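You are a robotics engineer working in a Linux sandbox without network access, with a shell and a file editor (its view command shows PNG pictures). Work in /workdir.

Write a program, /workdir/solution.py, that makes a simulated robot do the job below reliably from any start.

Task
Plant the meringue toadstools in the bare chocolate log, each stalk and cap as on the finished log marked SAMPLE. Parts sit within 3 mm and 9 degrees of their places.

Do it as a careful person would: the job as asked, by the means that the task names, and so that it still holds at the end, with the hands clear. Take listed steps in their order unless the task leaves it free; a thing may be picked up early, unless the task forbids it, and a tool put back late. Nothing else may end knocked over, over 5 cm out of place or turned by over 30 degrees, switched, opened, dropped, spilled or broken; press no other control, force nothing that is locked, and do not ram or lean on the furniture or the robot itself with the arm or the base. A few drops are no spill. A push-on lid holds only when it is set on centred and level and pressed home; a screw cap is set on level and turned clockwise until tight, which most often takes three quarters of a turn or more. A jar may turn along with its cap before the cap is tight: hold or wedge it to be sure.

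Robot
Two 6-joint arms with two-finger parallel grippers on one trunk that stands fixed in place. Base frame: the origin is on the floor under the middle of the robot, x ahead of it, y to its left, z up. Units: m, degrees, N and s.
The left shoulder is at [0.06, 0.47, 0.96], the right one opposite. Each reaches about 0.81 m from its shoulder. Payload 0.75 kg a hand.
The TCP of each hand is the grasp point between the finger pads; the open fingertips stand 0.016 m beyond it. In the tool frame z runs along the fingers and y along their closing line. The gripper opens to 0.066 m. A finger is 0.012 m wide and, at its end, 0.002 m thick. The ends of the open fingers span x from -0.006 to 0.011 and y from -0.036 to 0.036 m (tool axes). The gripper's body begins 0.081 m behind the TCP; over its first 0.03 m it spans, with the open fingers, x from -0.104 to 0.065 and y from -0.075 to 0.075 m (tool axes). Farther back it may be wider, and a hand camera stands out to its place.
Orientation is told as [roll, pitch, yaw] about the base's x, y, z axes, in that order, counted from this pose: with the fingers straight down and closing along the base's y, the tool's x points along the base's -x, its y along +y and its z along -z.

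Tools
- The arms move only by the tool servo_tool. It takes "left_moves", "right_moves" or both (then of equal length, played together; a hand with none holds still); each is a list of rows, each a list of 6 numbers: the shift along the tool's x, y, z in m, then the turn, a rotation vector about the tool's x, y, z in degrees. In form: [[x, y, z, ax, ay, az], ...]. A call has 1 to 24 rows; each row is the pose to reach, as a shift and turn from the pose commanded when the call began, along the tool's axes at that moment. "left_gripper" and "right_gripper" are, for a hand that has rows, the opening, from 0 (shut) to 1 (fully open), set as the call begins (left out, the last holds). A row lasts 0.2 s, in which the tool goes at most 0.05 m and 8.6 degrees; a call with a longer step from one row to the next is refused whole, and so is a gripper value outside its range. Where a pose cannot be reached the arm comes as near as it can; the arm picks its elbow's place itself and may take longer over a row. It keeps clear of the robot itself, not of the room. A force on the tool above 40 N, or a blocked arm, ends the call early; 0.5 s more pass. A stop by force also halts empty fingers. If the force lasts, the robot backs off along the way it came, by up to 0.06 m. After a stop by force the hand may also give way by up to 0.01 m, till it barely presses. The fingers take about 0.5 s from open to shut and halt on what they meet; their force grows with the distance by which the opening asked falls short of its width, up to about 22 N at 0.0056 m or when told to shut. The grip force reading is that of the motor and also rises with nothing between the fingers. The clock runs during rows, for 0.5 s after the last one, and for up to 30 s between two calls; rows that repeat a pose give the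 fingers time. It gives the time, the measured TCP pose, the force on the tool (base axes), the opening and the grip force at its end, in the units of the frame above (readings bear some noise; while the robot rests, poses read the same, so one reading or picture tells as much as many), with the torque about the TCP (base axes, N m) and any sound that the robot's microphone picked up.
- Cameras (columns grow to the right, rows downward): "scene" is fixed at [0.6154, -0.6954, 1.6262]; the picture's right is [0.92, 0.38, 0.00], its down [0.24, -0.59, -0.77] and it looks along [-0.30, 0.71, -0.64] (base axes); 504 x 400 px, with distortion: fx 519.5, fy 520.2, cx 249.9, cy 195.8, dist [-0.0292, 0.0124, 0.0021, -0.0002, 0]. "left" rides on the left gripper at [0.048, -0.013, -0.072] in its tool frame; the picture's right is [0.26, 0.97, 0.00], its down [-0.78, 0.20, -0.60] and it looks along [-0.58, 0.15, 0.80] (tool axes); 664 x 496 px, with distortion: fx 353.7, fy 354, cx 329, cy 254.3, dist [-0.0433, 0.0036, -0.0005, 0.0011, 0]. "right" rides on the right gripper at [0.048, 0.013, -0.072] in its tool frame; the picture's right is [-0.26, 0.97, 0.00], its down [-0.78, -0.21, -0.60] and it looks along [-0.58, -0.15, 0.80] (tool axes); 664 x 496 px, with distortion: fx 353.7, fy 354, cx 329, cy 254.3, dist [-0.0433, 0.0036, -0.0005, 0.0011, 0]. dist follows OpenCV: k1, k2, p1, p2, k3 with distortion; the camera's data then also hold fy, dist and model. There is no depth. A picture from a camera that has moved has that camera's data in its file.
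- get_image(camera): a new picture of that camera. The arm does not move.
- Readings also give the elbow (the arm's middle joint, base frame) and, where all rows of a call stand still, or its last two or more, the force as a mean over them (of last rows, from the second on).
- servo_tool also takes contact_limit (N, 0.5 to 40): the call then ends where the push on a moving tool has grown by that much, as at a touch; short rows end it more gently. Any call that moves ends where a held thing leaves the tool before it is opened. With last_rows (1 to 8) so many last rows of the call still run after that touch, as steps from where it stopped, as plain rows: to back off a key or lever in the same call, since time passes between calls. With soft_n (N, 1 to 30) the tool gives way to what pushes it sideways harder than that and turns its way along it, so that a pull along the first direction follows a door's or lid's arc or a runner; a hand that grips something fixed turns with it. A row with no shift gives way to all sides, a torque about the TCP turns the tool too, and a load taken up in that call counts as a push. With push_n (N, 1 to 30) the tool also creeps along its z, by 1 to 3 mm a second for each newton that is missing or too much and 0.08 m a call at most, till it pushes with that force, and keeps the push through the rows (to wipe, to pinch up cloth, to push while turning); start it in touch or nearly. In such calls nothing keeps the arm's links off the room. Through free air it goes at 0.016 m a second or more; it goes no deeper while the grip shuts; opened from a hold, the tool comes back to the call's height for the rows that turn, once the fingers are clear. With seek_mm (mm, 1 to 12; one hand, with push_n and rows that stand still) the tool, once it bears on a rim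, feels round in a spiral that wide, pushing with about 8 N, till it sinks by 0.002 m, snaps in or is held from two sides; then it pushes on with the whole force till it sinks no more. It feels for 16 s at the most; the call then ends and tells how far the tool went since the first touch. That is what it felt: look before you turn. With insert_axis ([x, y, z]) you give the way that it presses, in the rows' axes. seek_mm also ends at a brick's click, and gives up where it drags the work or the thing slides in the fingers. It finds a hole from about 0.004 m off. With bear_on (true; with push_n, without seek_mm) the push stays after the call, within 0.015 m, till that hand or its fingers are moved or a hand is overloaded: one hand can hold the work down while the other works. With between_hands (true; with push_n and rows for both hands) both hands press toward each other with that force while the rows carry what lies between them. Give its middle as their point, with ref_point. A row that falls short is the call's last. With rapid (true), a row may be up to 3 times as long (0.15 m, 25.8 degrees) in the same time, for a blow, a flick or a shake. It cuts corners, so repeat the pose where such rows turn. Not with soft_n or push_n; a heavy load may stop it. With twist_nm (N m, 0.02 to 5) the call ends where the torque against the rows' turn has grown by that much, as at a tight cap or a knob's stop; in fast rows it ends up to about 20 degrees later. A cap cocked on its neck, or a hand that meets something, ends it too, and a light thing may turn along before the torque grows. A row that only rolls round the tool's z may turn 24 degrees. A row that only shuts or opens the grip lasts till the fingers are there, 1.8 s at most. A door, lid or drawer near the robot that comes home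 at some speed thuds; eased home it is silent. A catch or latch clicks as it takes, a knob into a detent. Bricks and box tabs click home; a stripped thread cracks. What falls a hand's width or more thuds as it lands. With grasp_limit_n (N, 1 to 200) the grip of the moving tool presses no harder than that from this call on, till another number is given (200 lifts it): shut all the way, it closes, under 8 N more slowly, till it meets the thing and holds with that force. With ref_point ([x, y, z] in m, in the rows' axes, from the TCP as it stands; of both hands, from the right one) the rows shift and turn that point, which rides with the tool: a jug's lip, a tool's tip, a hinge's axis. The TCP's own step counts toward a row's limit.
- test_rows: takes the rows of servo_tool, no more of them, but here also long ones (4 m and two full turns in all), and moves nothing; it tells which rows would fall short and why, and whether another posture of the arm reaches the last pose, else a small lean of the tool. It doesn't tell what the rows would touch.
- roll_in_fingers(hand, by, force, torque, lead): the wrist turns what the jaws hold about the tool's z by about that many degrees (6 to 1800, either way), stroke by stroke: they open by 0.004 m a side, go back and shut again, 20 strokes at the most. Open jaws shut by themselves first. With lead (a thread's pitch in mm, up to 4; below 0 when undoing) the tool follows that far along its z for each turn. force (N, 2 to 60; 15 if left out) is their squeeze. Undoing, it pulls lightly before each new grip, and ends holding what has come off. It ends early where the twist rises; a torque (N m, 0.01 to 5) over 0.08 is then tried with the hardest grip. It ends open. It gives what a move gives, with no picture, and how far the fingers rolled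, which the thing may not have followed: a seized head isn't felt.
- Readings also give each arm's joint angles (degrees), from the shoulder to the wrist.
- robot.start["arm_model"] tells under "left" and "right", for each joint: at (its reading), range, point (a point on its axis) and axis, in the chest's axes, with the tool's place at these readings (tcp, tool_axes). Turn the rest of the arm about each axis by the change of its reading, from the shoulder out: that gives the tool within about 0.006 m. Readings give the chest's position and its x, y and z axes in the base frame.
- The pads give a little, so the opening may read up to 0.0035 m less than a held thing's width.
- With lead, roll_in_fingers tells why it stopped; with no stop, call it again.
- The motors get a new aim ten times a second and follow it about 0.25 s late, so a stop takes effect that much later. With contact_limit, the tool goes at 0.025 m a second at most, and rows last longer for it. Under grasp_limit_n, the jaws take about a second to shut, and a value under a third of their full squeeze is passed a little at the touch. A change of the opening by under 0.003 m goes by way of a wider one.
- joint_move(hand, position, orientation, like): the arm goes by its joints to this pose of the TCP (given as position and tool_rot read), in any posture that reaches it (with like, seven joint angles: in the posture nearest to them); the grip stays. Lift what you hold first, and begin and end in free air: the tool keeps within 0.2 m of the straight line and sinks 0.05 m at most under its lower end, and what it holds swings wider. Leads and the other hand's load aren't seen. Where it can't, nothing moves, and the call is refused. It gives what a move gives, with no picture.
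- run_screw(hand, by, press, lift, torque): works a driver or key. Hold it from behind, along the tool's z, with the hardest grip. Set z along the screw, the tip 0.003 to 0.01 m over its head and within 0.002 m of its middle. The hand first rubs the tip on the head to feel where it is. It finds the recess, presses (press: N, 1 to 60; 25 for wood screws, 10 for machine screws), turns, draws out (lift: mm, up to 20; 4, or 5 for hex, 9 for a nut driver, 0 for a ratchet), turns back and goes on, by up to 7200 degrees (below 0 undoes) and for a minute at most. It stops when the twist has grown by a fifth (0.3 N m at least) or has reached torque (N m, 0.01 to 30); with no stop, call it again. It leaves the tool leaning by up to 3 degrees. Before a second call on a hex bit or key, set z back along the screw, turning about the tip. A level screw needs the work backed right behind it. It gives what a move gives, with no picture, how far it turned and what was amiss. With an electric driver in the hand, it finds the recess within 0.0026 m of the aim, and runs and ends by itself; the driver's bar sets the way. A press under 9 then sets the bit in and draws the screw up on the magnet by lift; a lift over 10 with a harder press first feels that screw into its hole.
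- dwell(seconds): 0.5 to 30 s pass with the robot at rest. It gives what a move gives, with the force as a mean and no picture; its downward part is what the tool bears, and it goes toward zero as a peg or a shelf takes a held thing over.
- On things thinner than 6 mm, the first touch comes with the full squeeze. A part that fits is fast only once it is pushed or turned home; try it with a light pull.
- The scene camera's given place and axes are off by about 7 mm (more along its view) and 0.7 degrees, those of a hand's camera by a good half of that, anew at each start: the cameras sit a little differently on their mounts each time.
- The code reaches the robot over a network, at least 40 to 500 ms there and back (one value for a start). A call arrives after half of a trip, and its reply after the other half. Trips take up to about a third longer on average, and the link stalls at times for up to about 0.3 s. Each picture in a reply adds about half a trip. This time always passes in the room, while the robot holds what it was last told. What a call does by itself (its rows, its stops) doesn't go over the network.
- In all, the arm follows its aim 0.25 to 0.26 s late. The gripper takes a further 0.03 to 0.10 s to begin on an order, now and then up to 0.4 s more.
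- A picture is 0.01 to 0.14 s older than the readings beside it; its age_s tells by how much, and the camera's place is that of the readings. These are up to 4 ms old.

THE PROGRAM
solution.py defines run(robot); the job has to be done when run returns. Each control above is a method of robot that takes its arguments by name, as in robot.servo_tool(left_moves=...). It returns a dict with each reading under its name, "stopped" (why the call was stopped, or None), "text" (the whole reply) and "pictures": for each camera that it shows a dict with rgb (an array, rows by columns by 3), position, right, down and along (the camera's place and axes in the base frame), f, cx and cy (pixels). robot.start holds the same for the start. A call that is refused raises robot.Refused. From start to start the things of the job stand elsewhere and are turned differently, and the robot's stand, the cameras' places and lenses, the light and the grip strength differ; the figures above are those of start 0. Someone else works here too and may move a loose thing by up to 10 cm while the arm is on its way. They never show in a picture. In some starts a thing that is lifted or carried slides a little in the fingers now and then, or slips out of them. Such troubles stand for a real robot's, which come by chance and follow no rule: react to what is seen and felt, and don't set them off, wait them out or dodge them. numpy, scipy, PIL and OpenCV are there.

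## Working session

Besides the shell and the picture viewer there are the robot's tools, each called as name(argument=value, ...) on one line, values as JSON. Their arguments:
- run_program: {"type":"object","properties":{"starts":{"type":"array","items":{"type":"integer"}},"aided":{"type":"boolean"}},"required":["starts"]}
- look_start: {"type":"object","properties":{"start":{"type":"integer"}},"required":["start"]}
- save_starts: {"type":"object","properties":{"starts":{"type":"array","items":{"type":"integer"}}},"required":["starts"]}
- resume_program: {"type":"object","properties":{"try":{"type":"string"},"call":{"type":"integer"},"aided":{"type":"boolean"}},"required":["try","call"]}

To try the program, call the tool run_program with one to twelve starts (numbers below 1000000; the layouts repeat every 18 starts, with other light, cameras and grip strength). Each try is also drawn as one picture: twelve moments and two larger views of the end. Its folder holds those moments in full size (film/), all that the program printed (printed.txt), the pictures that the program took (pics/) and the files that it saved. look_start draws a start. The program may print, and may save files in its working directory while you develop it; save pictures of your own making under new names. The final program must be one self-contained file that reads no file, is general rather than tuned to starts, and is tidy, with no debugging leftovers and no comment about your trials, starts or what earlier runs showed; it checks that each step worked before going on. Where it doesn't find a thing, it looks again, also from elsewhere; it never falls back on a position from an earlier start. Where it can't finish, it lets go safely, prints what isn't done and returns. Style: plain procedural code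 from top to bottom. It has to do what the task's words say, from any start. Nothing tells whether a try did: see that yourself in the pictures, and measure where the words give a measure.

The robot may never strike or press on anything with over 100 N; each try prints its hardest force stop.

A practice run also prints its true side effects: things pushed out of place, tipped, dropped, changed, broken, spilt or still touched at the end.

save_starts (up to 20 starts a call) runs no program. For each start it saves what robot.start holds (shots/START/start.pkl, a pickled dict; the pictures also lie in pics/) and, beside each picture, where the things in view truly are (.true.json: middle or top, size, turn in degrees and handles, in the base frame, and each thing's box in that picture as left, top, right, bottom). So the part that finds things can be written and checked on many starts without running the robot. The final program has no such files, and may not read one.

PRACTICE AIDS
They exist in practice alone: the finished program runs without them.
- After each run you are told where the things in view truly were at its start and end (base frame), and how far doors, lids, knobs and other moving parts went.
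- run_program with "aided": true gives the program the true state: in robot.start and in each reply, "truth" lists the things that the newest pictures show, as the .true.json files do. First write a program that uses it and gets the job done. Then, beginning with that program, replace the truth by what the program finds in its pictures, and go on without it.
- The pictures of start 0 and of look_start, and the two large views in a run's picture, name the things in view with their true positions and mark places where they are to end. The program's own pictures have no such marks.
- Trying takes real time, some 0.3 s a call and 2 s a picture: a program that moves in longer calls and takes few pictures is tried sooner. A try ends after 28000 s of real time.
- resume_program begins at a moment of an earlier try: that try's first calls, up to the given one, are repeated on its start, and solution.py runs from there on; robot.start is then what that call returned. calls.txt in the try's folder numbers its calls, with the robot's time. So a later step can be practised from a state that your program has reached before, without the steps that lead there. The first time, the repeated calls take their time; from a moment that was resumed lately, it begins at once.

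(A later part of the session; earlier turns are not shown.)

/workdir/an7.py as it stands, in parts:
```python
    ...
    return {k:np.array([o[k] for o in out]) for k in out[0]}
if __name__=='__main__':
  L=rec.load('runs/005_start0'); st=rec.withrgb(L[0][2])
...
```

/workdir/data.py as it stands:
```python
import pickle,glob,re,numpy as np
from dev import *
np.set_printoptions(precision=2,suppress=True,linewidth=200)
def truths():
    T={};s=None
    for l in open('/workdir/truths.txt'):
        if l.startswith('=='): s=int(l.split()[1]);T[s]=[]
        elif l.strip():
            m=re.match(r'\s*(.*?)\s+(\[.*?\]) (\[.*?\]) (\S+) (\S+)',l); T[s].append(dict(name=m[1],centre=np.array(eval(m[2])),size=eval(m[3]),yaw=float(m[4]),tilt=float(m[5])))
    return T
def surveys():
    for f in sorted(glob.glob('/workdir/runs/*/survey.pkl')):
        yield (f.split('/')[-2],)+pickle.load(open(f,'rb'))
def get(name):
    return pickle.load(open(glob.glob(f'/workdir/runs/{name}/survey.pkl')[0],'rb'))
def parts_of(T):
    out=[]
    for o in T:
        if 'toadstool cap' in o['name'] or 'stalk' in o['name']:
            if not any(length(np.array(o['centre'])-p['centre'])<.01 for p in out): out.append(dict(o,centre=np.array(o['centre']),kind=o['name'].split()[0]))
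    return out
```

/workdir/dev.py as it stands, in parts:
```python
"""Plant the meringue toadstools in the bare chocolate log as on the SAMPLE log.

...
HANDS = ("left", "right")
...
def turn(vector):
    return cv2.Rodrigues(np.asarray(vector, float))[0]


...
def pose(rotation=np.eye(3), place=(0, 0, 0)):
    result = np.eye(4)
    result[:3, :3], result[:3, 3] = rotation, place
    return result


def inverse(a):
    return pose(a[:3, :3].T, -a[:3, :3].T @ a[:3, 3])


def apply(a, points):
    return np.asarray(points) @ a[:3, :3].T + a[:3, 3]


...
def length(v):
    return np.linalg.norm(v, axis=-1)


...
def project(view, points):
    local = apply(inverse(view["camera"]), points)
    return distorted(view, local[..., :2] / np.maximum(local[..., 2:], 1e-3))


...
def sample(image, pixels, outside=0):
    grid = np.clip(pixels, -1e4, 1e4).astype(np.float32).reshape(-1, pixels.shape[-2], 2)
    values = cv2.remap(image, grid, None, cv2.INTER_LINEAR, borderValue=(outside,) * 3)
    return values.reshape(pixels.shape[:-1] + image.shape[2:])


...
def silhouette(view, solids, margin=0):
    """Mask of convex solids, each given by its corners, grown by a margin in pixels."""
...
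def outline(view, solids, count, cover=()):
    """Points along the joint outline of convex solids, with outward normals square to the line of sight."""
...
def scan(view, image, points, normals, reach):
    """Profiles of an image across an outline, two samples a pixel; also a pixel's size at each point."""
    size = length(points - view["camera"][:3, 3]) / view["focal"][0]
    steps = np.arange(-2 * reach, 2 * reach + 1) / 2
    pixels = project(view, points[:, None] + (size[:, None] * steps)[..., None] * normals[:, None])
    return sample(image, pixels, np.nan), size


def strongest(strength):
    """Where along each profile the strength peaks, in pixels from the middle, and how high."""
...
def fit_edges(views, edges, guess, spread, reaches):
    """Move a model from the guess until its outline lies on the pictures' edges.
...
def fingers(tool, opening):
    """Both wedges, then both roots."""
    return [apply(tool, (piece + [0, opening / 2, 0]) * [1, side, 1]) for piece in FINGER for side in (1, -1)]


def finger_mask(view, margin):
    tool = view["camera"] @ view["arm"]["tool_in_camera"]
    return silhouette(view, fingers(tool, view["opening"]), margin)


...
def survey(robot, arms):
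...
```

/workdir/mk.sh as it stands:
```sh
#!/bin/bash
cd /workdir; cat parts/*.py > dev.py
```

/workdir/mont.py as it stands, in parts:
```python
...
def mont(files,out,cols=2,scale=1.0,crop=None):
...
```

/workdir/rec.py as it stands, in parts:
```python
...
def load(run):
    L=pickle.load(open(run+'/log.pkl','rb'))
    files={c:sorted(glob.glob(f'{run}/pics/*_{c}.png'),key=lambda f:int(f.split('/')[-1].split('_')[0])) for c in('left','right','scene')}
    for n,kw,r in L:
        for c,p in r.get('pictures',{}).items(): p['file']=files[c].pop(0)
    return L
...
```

View /workdir/v/a.png

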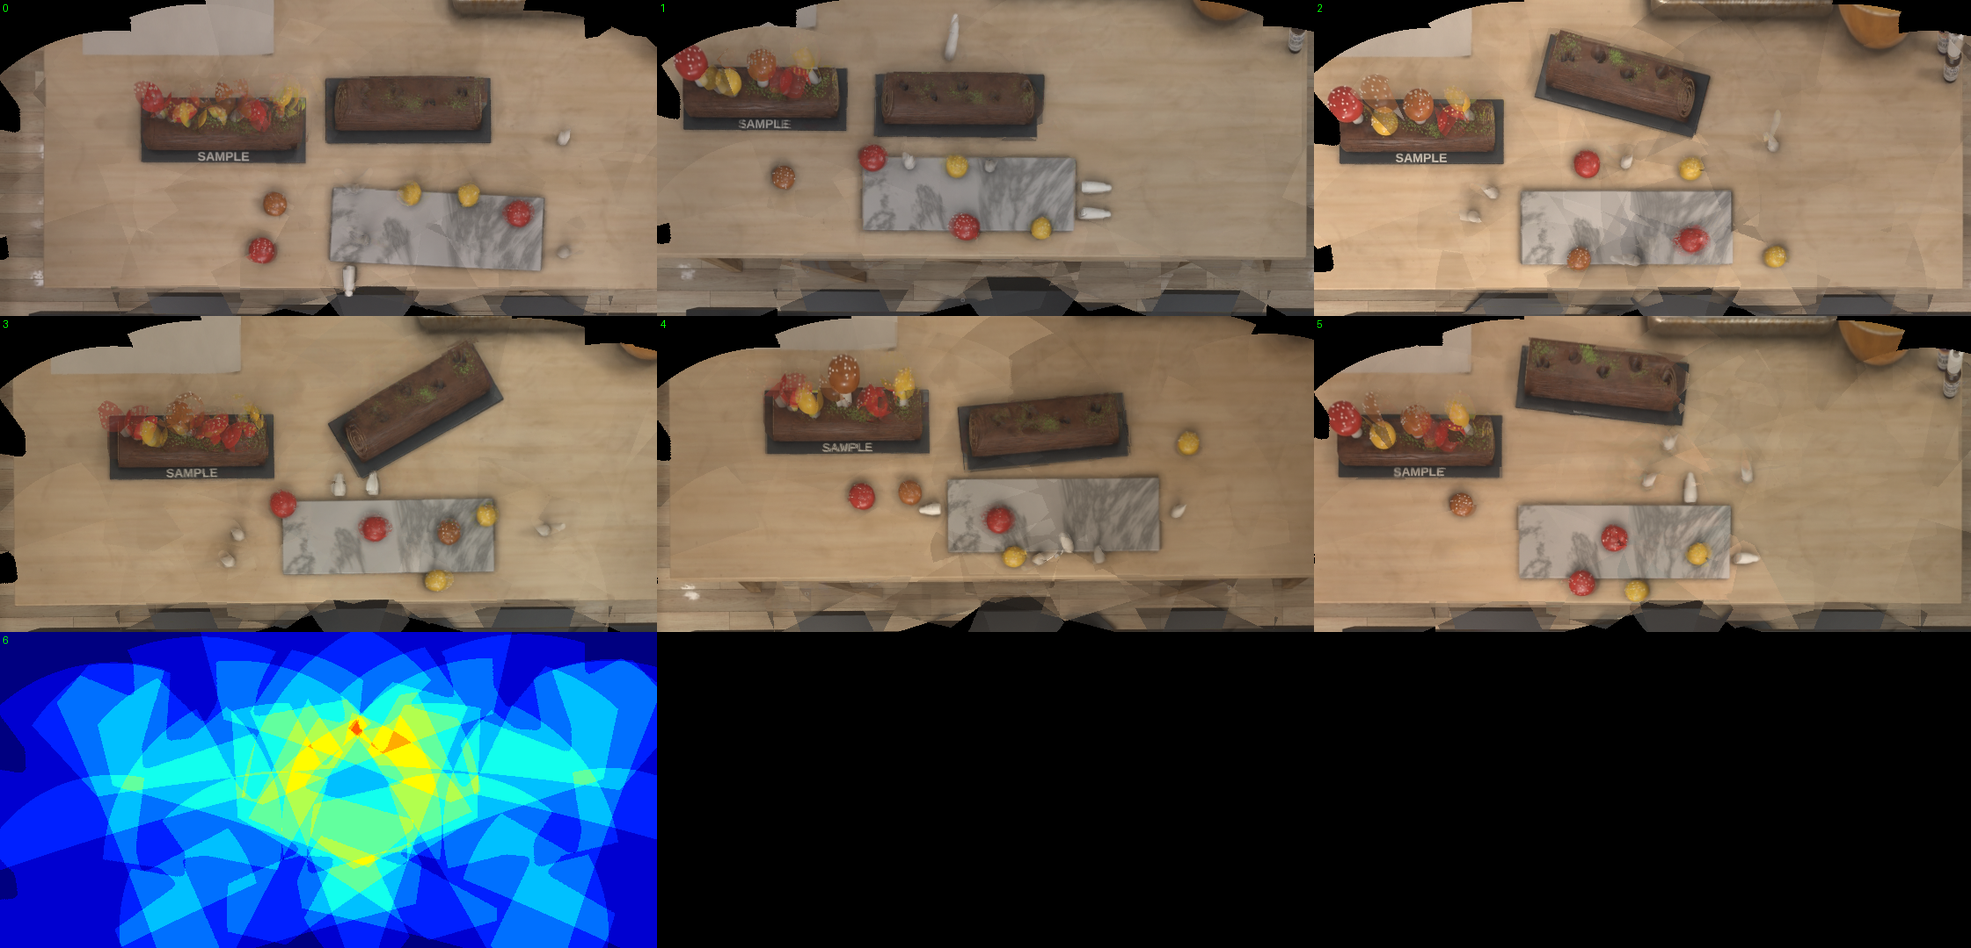

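```bash
cd /workdir; cat > an12.py <<'E'
from data import *; from mont import mont; import plot
def lathe(profile,sides=28):
    a=np.linspace(0,2*np.pi,sides,endpoint=False)
    return np.array([(r*np.cos(t),r*np.sin(t),z) for r,z in profile for t in a])/1000
def stalk(h): return [lathe([(7.5,0),(8.8,1.5),(8.8,10),(6.6,h-12),(5.2,h-9.5)]),lathe([(5.3,h-10),(5.3,h-3),(3,h)])]
def cap(r): return [lathe([(r-1.5,0),(r,1.5)]+[(r*np.cos(t),7+11*np.sin(t)) for t in np.linspace(0,1.45,8)])]
SH={'tall':stalk(50),'short':stalk(36),'red':cap(21.5),'brown':cap(19.5),'yellow':cap(17.5)}
HT={'tall':.05,'short':.036,'red':.019,'brown':.019,'yellow':.019}
def mkedges(kind):
    def edges(v,p,reach):
        P,N=outline(v,[apply(p,s) for s in SH[kind]],70)
        if 'f' not in v:
            im=v['rgb'].astype('f4'); im[finger_mask(v,3)>0]=np.nan; v['f']=im
        pr,size=scan(v,v['f'],P,N,reach)
        g=ndimage.gaussian_filter1d(np.log(pr+20),1.5,axis=1,order=1)
        st=np.sqrt(np.sum(g**2,2)+8*np.var(g,2)*3)*np.exp(-.5*np.linspace(-1,1,g.shape[1])**2)
        o,pk=strongest(st); return P,N,o,np.clip(pk/.02,0,1)*np.isfinite(pr).all((1,2)),size
    return edges
def seeing(views,c,far=.4):
    out=[]
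    for v in views:
        px=project(v,c)
        if length(v['camera'][:3,3]-c)<far and 15<px[0]<650 and 15<px[1]<480 and not finger_mask(v,8)[int(px[1]),int(px[0])]: out.append(v)
    return out
if __name__=='__main__':
  CH={k:[] for k in list(SH)+['marble','table','log','plate']}; FIT={}
  for name,arms,views,pts,T in surveys():
    dz=np.median(pts[(abs(pts[:,2]-.9356)<.007),2])-.9356; off=np.array([0,0,dz]); FIT[name]=[]
    X,Y=np.meshgrid(np.arange(.66,.3,-.02),np.arange(.5,-.5,-.02),indexing='ij'); G=np.stack([X,Y,X*0+.9],-1)
    for v in views:
        im=np.log(cv2.GaussianBlur(v['rgb'].astype('f4'),(0,0),1)+2); ch=np.dstack([im[...,0]-im[...,1],im[...,2]-im[...,1],im[...,1]]); ch[finger_mask(v,6)>0]=np.nan
        tb=np.nanmedian(sample(ch,project(v,G),np.nan).reshape(-1,3),0); v['ch']=ch-tb
    for o in parts_of(T):
        if o['tilt']>5: continue
        k=o['kind']; g=pose(np.eye(3),o['centre']-[0,0,HT[k]/2]+off); vs=seeing(views,o['centre'])
        p,cov,sh=fit_edges(vs,mkedges(k),g,np.r_[.004,.004,.002,.01,.01,.01],(10,6,4,3))
        print(name,k,o['centre'][:2],len(vs),(p[:3,3]-g[:3,3])*1000,round(sh,2)); FIT[name].append((k,p))
        for v in vs:
            m=cv2.erode(silhouette(v,[apply(p,s) for s in SH[k]]),np.ones((5,5))); c=v['ch'][m>0]; CH[k].append(c[np.random.randint(len(c),size=60)])
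    for o in T:
        key={'marble meringue board':('marble',.17,.055,.908),'bare chocolate log':('log',.12,.03,.93)}.get(o['name'])
        if key:
            L=apply(pose(turn([0,0,np.radians(o['yaw'])]),o['centre']),np.random.uniform(-1,1,(1,60,3))*[key[1],key[2],0]); L[...,2]=key[3]+dz
            for v in views: CH[key[0]].append(sample(v['ch'],project(v,L),np.nan)[0])
    for v in views: CH['table'].append(sample(v['ch'],project(v,G),np.nan).reshape(-1,3)[::7])
  pickle.dump(FIT,open('v/fit.pkl','wb'))
  col=dict(tall=(0,0,255),short=(0,200,255),red=(255,0,0),brown=(150,70,0),yellow=(220,200,0),marble=(120,120,120),table=(0,170,0),log=(200,0,200))
  ims=[np.full((600,600,3),255,'uint8') for _ in range(3)]
  for k in ['table','log','marble','red','brown','yellow','tall','short']:
    c=np.vstack(CH[k]); c=c[np.isfinite(c).all(1)]; print(k,len(c),np.percentile(c,[5,25,50,75,95],axis=0).T.round(3).tolist())
    for u,w,l in c[np.random.permutation(len(c))[:1500]]:
        cv2.circle(ims[0],(int(100+u*300),int(100-w*300)),1,col[k],-1); cv2.circle(ims[1],(int(400+u*2000),int(500-w*1500)),1,col[k],-1); cv2.circle(ims[2],(int(150+w*1500),int(200-l*300)),1,col[k],-1)
  mont(ims,'v/a.png',3,1)
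E
python3 an12.py 2>&1 | sed 's/0000[0-9]*//g; s/9999[0-9]*/9/g'
```

```text
009_start10 tall [ 0.29 -0.34] 4 [-3.11 -1.77 -1.3 ] 0.89
009_start10 red [0.29 0.17] 2 [-1.56  0.32 -0.22] 0.76
009_start10 short [0.4  0.01] 6 [-1.74 -1.47 -0.82] 0.95
009_start10 yellow [ 0.39 -0.08] 6 [-2.33 -1.37  0.11] 0.89
009_start10 tall [ 0.31 -0.  ] 6 [-1.99 -1.25 -1.34] 0.9
009_start10 brown [0.37 0.15] 2 [-1.98 -0.23  0.6 ] 0.91
009_start10 short [ 0.48 -0.34] 5 [-1.83 -1.39 -0.05] 0.92
009_start10 red [ 0.36 -0.26] 4 [-3.   -1.17 -0.2 ] 0.98
009_start10 yellow [ 0.39 -0.18] 5 [-2.03 -1.31  0.25] 0.84
009_start2 red [0.33 0.09] 2 [ 5.4  -1.03  2.13] 0.83
009_start2 short [0.43 0.19] 4 [ 6.28 -1.19  1.06] 0.97
009_start2 yellow [0.43 0.11] 7 [ 5.88 -1.71  1.69] 0.91
009_start2 tall [0.63 0.12] 3 [ 6.11 -2.11  0.42] 0.99
009_start2 brown [0.41 0.41] 3 [ 6.93 -0.24  1.84] 0.86
009_start2 short [0.43 0.06] 6 [ 5.6  -1.93  1.11] 0.88
009_start2 red [0.44 0.25] 4 [ 6.61 -1.03  1.45] 0.92
009_start2 yellow [ 0.33 -0.03] 6 [ 4.61 -1.61  2.58] 0.89
009_start3 tall [ 0.47 -0.16] 4 [-3.71 -1.56 -0.31] 0.93
009_start3 red [ 0.31 -0.02] 6 [-3.3  -2.29  0.32] 0.91
009_start3 short [0.28 0.07] 2 [-3.49 -2.58 -0.57] 0.95
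009_start3 yellow [ 0.28 -0.17] 2 [-3.06 -1.6   0.36] 0.81
009_start3 tall [0.39 0.32] 3 [-3.27 -2.62  0.06] 0.96
009_start3 brown [0.28 0.17] 2 [-3.5  -2.53  1.27] 0.89
009_start3 short [0.45 0.09] 8 [-3.84 -2.57 -0.06] 0.89
009_start3 red [0.44 0.16] 5 [-3.71 -1.96  0.65] 0.84
009_start3 tall [0.35 0.35] 2 [-4.2  -2.82 -0.08] 0.94
009_start3 yellow [ 0.43 -0.02] 4 [-3.83 -1.86  0.39] 0.96
009_start4 tall [0.35 0.21] 3 [-0.67  2.53 -0.44] 0.93
009_start4 red [ 0.35 -0.02] 6 [1.67 2.01 0.87] 0.88
009_start4 yellow [ 0.37 -0.21] 3 [3.35 2.15 0.95] 0.96
009_start4 tall [0.3  0.23] 3 [-0.85  1.95 -0.73] 0.94
009_start4 brown [ 0.35 -0.15] 2 [2.51 1.79 1.3 ] 0.94
009_start4 red [0.4  0.14] 5 [0.23 2.52 1.01] 0.91
009_start4 tall [ 0.35 -0.31] 3 [4.49 2.47 0.48] 0.85
009_start5 tall [ 0.33 -0.09] 2 [-4.05  4.12  0.65] 0.74
009_start5 red [0.38 0.03] 6 [-4.49  4.66  1.08] 0.95
009_start5 tall [ 0.31 -0.04] 4 [-3.96  3.97  0.54] 0.9
009_start5 brown [0.42 0.18] 5 [-5.52  5.31  0.91] 0.88
009_start5 short [ 0.39 -0.27] 3 [-1.95  4.05  0.39] 0.95
009_start5 red [0.42 0.27] 4 [-5.88  5.75  0.73] 0.85
009_start5 tall [ 0.31 -0.14] 2 [-3.46  3.92  0.22] 0.95
009_start5 yellow [ 0.51 -0.29] 4 [-2.13  4.83  1.02] 0.94
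009_start8 red [0.34 0.11] 2 [0.57 1.11 1.45] 0.71
009_start8 short [0.5  0.01] 6 [0.21 0.55 0.68] 0.91
009_start8 yellow [0.25 0.07] 3 [0.19 0.95 2.14] 0.85
009_start8 tall [0.44 0.05] 5 [0.21 0.78 0.79] 0.92
009_start8 brown [0.4  0.37] 2 [1.66 1.83 1.14] 0.92
009_start8 tall [ 0.45 -0.12] 7 [-0.1  -0.25  1.09] 0.92
009_start8 yellow [ 0.31 -0.03] 5 [-0.06  0.59  1.92] 0.89
table 6050 [[-0.116, -0.013, 0.0, 0.013, 0.154], [-0.074, -0.014, 0.0, 0.029, 0.161], [-0.833, -0.241, 0.0, 0.058, 0.15]]
log 3463 [[-0.103, 0.036, 0.089, 0.125, 0.156], [-0.2, -0.051, 0.008, 0.042, 0.099], [-0.948, -0.767, -0.665, -0.548, -0.303]]
marble 2400 [[-0.12, -0.115, -0.111, -0.106, 0.227], [0.085, 0.149, 0.156, 0.161, 0.167], [-0.483, -0.092, 0.014, 0.098, 0.206]]
red 2716 [[0.279, 0.499, 0.671, 0.763, 0.826], [0.059, 0.084, 0.102, 0.127, 0.158], [-0.994, -0.832, -0.691, -0.457, -0.134]]
brown 960 [[0.07, 0.184, 0.254, 0.303, 0.33], [-0.335, -0.263, -0.174, -0.081, 0.04], [-0.637, -0.486, -0.356, -0.206, 0.014]]
yellow 2645 [[-0.009, 0.032, 0.055, 0.073, 0.099], [-0.716, -0.638, -0.533, -0.381, -0.201], [-0.176, 0.023, 0.119, 0.193, 0.299]]
tall 3053 [[-0.117, -0.104, -0.093, -0.073, -0.038], [0.054, 0.101, 0.123, 0.139, 0.154], [-0.2, 0.069, 0.208, 0.31, 0.423]]
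short 2391 [[-0.119, -0.109, -0.096, -0.081, -0.051], [0.076, 0.112, 0.128, 0.139, 0.151], [-0.16, 0.084, 0.226, 0.326, 0.44]]
```

View /workdir/v/a.png

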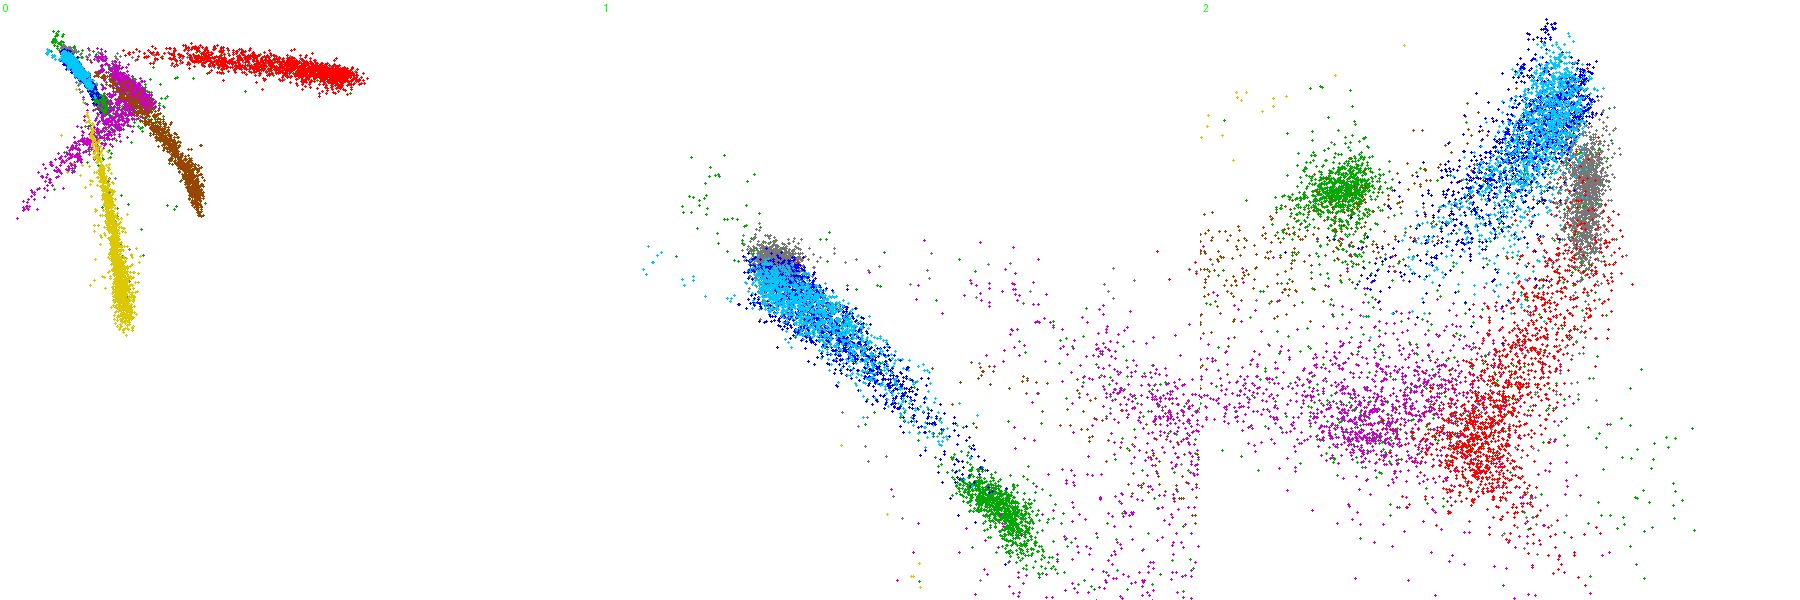

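```bash
cd /workdir; cat > an13.py <<'E'
from an12 import *
V,_=pickle.load(open('v/V8.pkl','rb')); ims=[]
for k,ks,c in (('short',(27,28,29,30,31,32,35,36,37),(.397,.3,.918)),('tall',(46,47,48,49,51,52),(.442,-.139,.925)),('tall',(54,55,56,57),(.314,.023,.933)),('red',(31,32,33,34,27,28,35,36,37,38),(.372,.222,.917)),('yellow',(35,36,37,38),(.293,.219,.917)),('yellow',(50,51,52,53),(.343,-.181,.909))):
    vs=[V[i] for i in ks]; g=pose(np.eye(3),np.array(c)-[0,0,HT[k]/2]); e=mkedges(k)
    p,cov,sh=fit_edges(vs,e,g,np.r_[.004,.004,.002,.002,.002,.01],(20,12,6,4,3)); print(k,(p[:3,3]-g[:3,3])*1000,sh)
    R=[];Z=[]
    for v in vs:
        for jit in range(4):
            pj=p@pose(turn([0,0,jit*.06]))
            P,N,o,w,size=e(v,pj,5); ok=w>.8
            # per view lateral offset removed
            A=N[ok]; d=np.linalg.lstsq(A,(o*size)[ok],rcond=.2)[0]*0
            L=apply(inverse(p),P+(o*size)[:,None]*N-d)[ok]*1000; R+=list(length(L[:,:2]));Z+=list(L[:,2])
    im=np.full((640,320,3),255,'uint8'); f=lambda r,z:(int(20+r*12),int(620-z*12))
    for r in range(0,25,5): cv2.line(im,f(r,0),f(r,50),(200,200,200))
    for z in range(0,55,5): cv2.line(im,f(0,z),f(25,z),(200,200,200))
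    for r,z in zip(R,Z): cv2.circle(im,f(r,z),1,(255,0,0),-1)
    for s in SH[k]:
        q=s[::28]*1000; cv2.polylines(im,[np.array([f(a[0],a[2]) for a in q])],False,(0,0,255))
    ims.append(im)
mont(ims,'v/a.png',6,1)
E
python3 an13.py
```

```text
short [ 1.68 -5.27 -0.19] 0.7279067656531799
tall [-2.17 -4.15 -2.18] 0.727952799106468
tall [-0.29 -2.9  -0.82] 0.7019606876473173
red [ 1.23 -4.48  0.92] 0.8271428571428572
yellow [ 1.19 -3.85  0.89] 0.8571428571428571
yellow [-3.09 -3.49 -0.91] 0.8892857142857142
```

View /workdir/v/a.png

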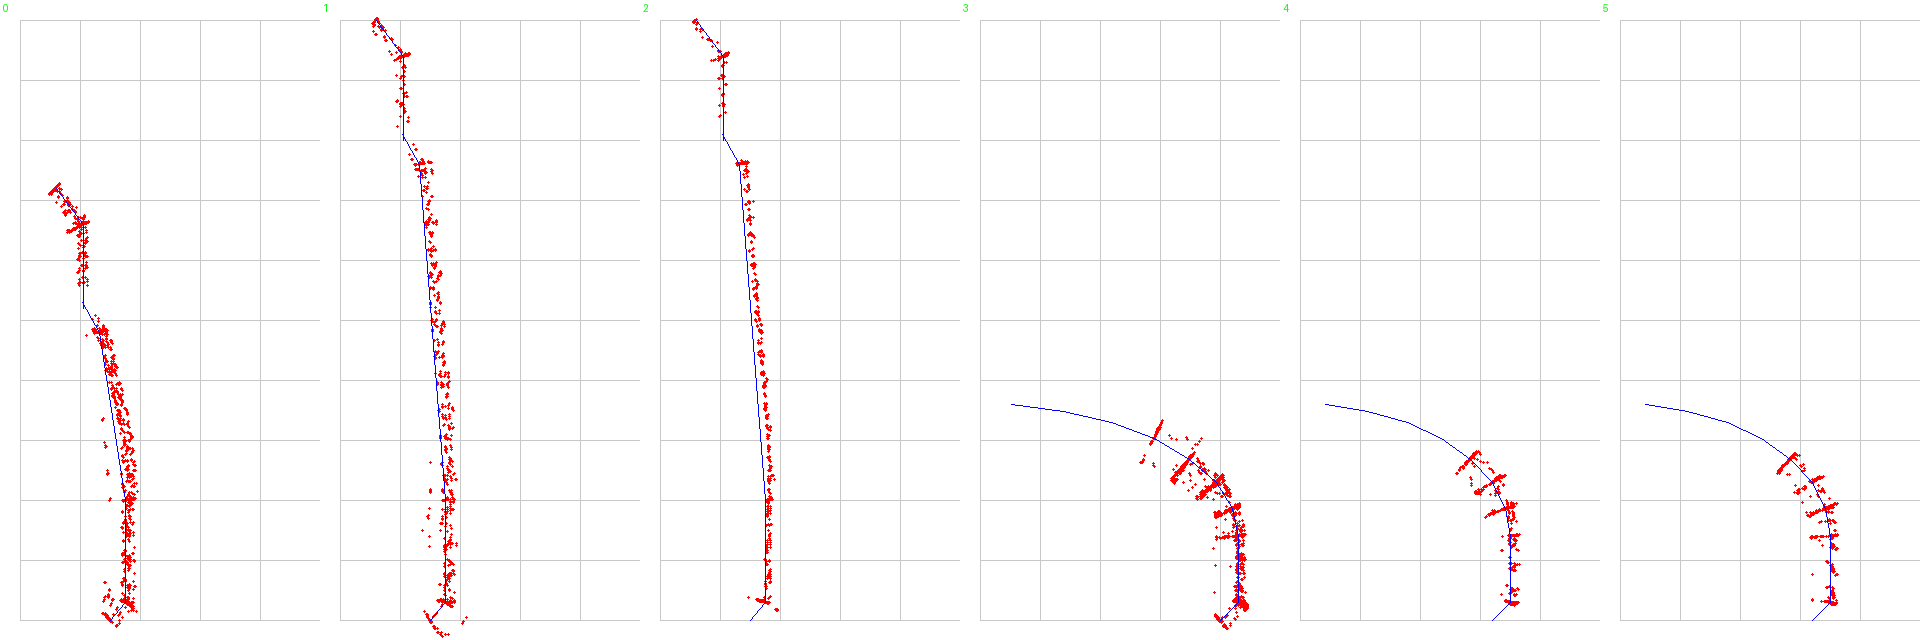

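```bash
cd /workdir
cat > parts/45_tones.py <<'E'
# ---------------------------------------------------------------- colours

def raw_tones(view):
    """Red and blue against green, and green itself, as logarithms; NaN on the fingers."""
    red, green, blue = cv2.split(np.log(cv2.GaussianBlur(view["rgb"].astype(np.float32), (0, 0), 0.8) + 2))
    result = cv2.merge([red - green, blue - green, green])
    result[finger_mask(view, margin=3) > 0] = np.nan
    return result


def learn_wood(arm, views):
    """The table fills most of what the survey shows; its hue is this camera's reference for all colours."""
    seen = np.vstack([raw_tones(view)[:200:4, ::4].reshape(-1, 3) for view in views])
    seen = seen[np.isfinite(seen[:, 0])]
    arm["wood"] = np.median(seen[seen[:, 2] > np.median(seen[:, 2]) - 0.3], 0)
    for _ in range(5):
        arm["wood"] = np.median(seen[length((seen - arm["wood"])[:, :2]) < 0.05], 0)


def tones(view):
    """Redness, blueness and brightness compared with the table's wood."""
    if "tones" not in view:
        result = raw_tones(view) - view["arm"]["wood"]
        upper = result[:300:4, ::4].reshape(-1, 3)
        wood = upper[(length(upper[:, :2]) < 0.035) & (upper[:, 2] > -0.5), 2]
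        result[..., 2] -= np.percentile(wood, 65) if len(wood) > 200 else 0.1
        view["tones"] = result
    return view["tones"]


def ramp(value, zero, one):
    return np.clip((value - zero) / (one - zero), 0, 1)


def likeness(view, stuff):
    """How much each pixel looks like that stuff, from 0 to 1."""
    stuff = "meringue" if stuff in STALKS else stuff
    if stuff not in view:
        red, blue, light = cv2.split(tones(view))
        if stuff == "meringue":
            result = ramp(blue, 0.025, 0.08) * ramp(red, -0.015, -0.05) * ramp(light, -0.6, -0.3)
            result *= 1 - 0.9 * ramp(blue - 0.07 * np.maximum(light, 0), 0.122, 0.147)
        elif stuff == "red":
            result = ramp(red, 0.22, 0.5) * ramp(blue, -0.15, -0.03)
        elif stuff == "brown":
            result = ramp(red, 0.12, 0.23) * ramp(red, 0.5, 0.4) * ramp(blue, -0.04, -0.16) * ramp(light, -1.2, -0.9)
        elif stuff == "yellow":
            result = ramp(blue, -0.12, -0.4) * ramp(red, 0.22, 0.14) * ramp(red, -0.12, -0.04)
        elif stuff == "moss":
            result = ramp(red, 0.05, -0.25) * ramp(blue, 0.0, -0.2)
        elif stuff == "marble":
            result = ramp(blue, 0.03, 0.13) * ramp(light, -0.8, -0.55)
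        elif stuff == "wood":
            result = ramp(np.hypot(red, blue), 0.08, 0.04) * ramp(light, -0.6, -0.4)
        else:
            result = ramp(light, -0.25, -0.6)
        if stuff in CAPS:
            flecks = cv2.getStructuringElement(cv2.MORPH_ELLIPSE, (7, 7))
            result = np.where(np.isnan(result), np.nan, cv2.morphologyEx(np.nan_to_num(result), cv2.MORPH_CLOSE, flecks))
        view[stuff] = result.astype(np.float32)
    return view[stuff]


E
cat > parts/42_shapes.py <<'E'
# ---------------------------------------------------------------- shapes

STALKS = {"short": 0.036, "tall": 0.050}                        # heights
CAPS = {"yellow": 0.0176, "brown": 0.0196, "red": 0.0216}       # radii
CAP_HEIGHT, STALK_RADIUS = 0.0185, 0.009


def lathe(profile):
    angles = np.linspace(0, 2 * np.pi, 28, endpoint=False)
    return np.array([(r * np.cos(a), r * np.sin(a), z) for r, z in profile for a in angles]) / 1000


def stalk_shape(h):
    return [lathe([(7.7, 0), (9, 1.4), (9, 12), (8.4, h / 2), (6.8, h - 12), (5.2, h - 9.8)]),
            lathe([(5.2, h - 10), (5.2, h - 3), (3, h)])]


def cap_shape(r):
    return [lathe([(r - 1.5, 0.3), (r, 2)] + [(r * np.cos(a), 7.5 + 11 * np.sin(a)) for a in np.linspace(0, 1.45, 8)])]


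# Convex pieces of each kind of part, standing on the origin with z up.
SHAPES = {kind: stalk_shape(1000 * h) for kind, h in STALKS.items()} | {kind: cap_shape(1000 * r) for kind, r in CAPS.items()}


E
./mk.sh; cat > an9.py <<'E'
from data import *; from mont import mont
ims=[]
for name,arms,views,pts,T in surveys():
    for h in HANDS: learn_wood(arms[h],[v for v in views if v['arm']['hand']==h])
    for k in {'009_start10':(7,16),'009_start2':(4,18),'009_start3':(6,),'009_start5':(16,17),'009_start8':(17,)}.get(name,()):
        v=views[k]; L=lambda s:np.nan_to_num(likeness(v,s))[...,None]
        im=L('tall')*[255,255,255]+L('red')*[255,0,0]+L('yellow')*[255,255,0]+L('brown')*[0,100,255]+L('moss')*[0,255,0]
        ims+=[v['rgb'][:360],np.clip(im,0,255).astype('uint8')[:360]]
mont(ims,'v/a.png',4,.75)
E
python3 an9.py
```

```text
(no output)
```

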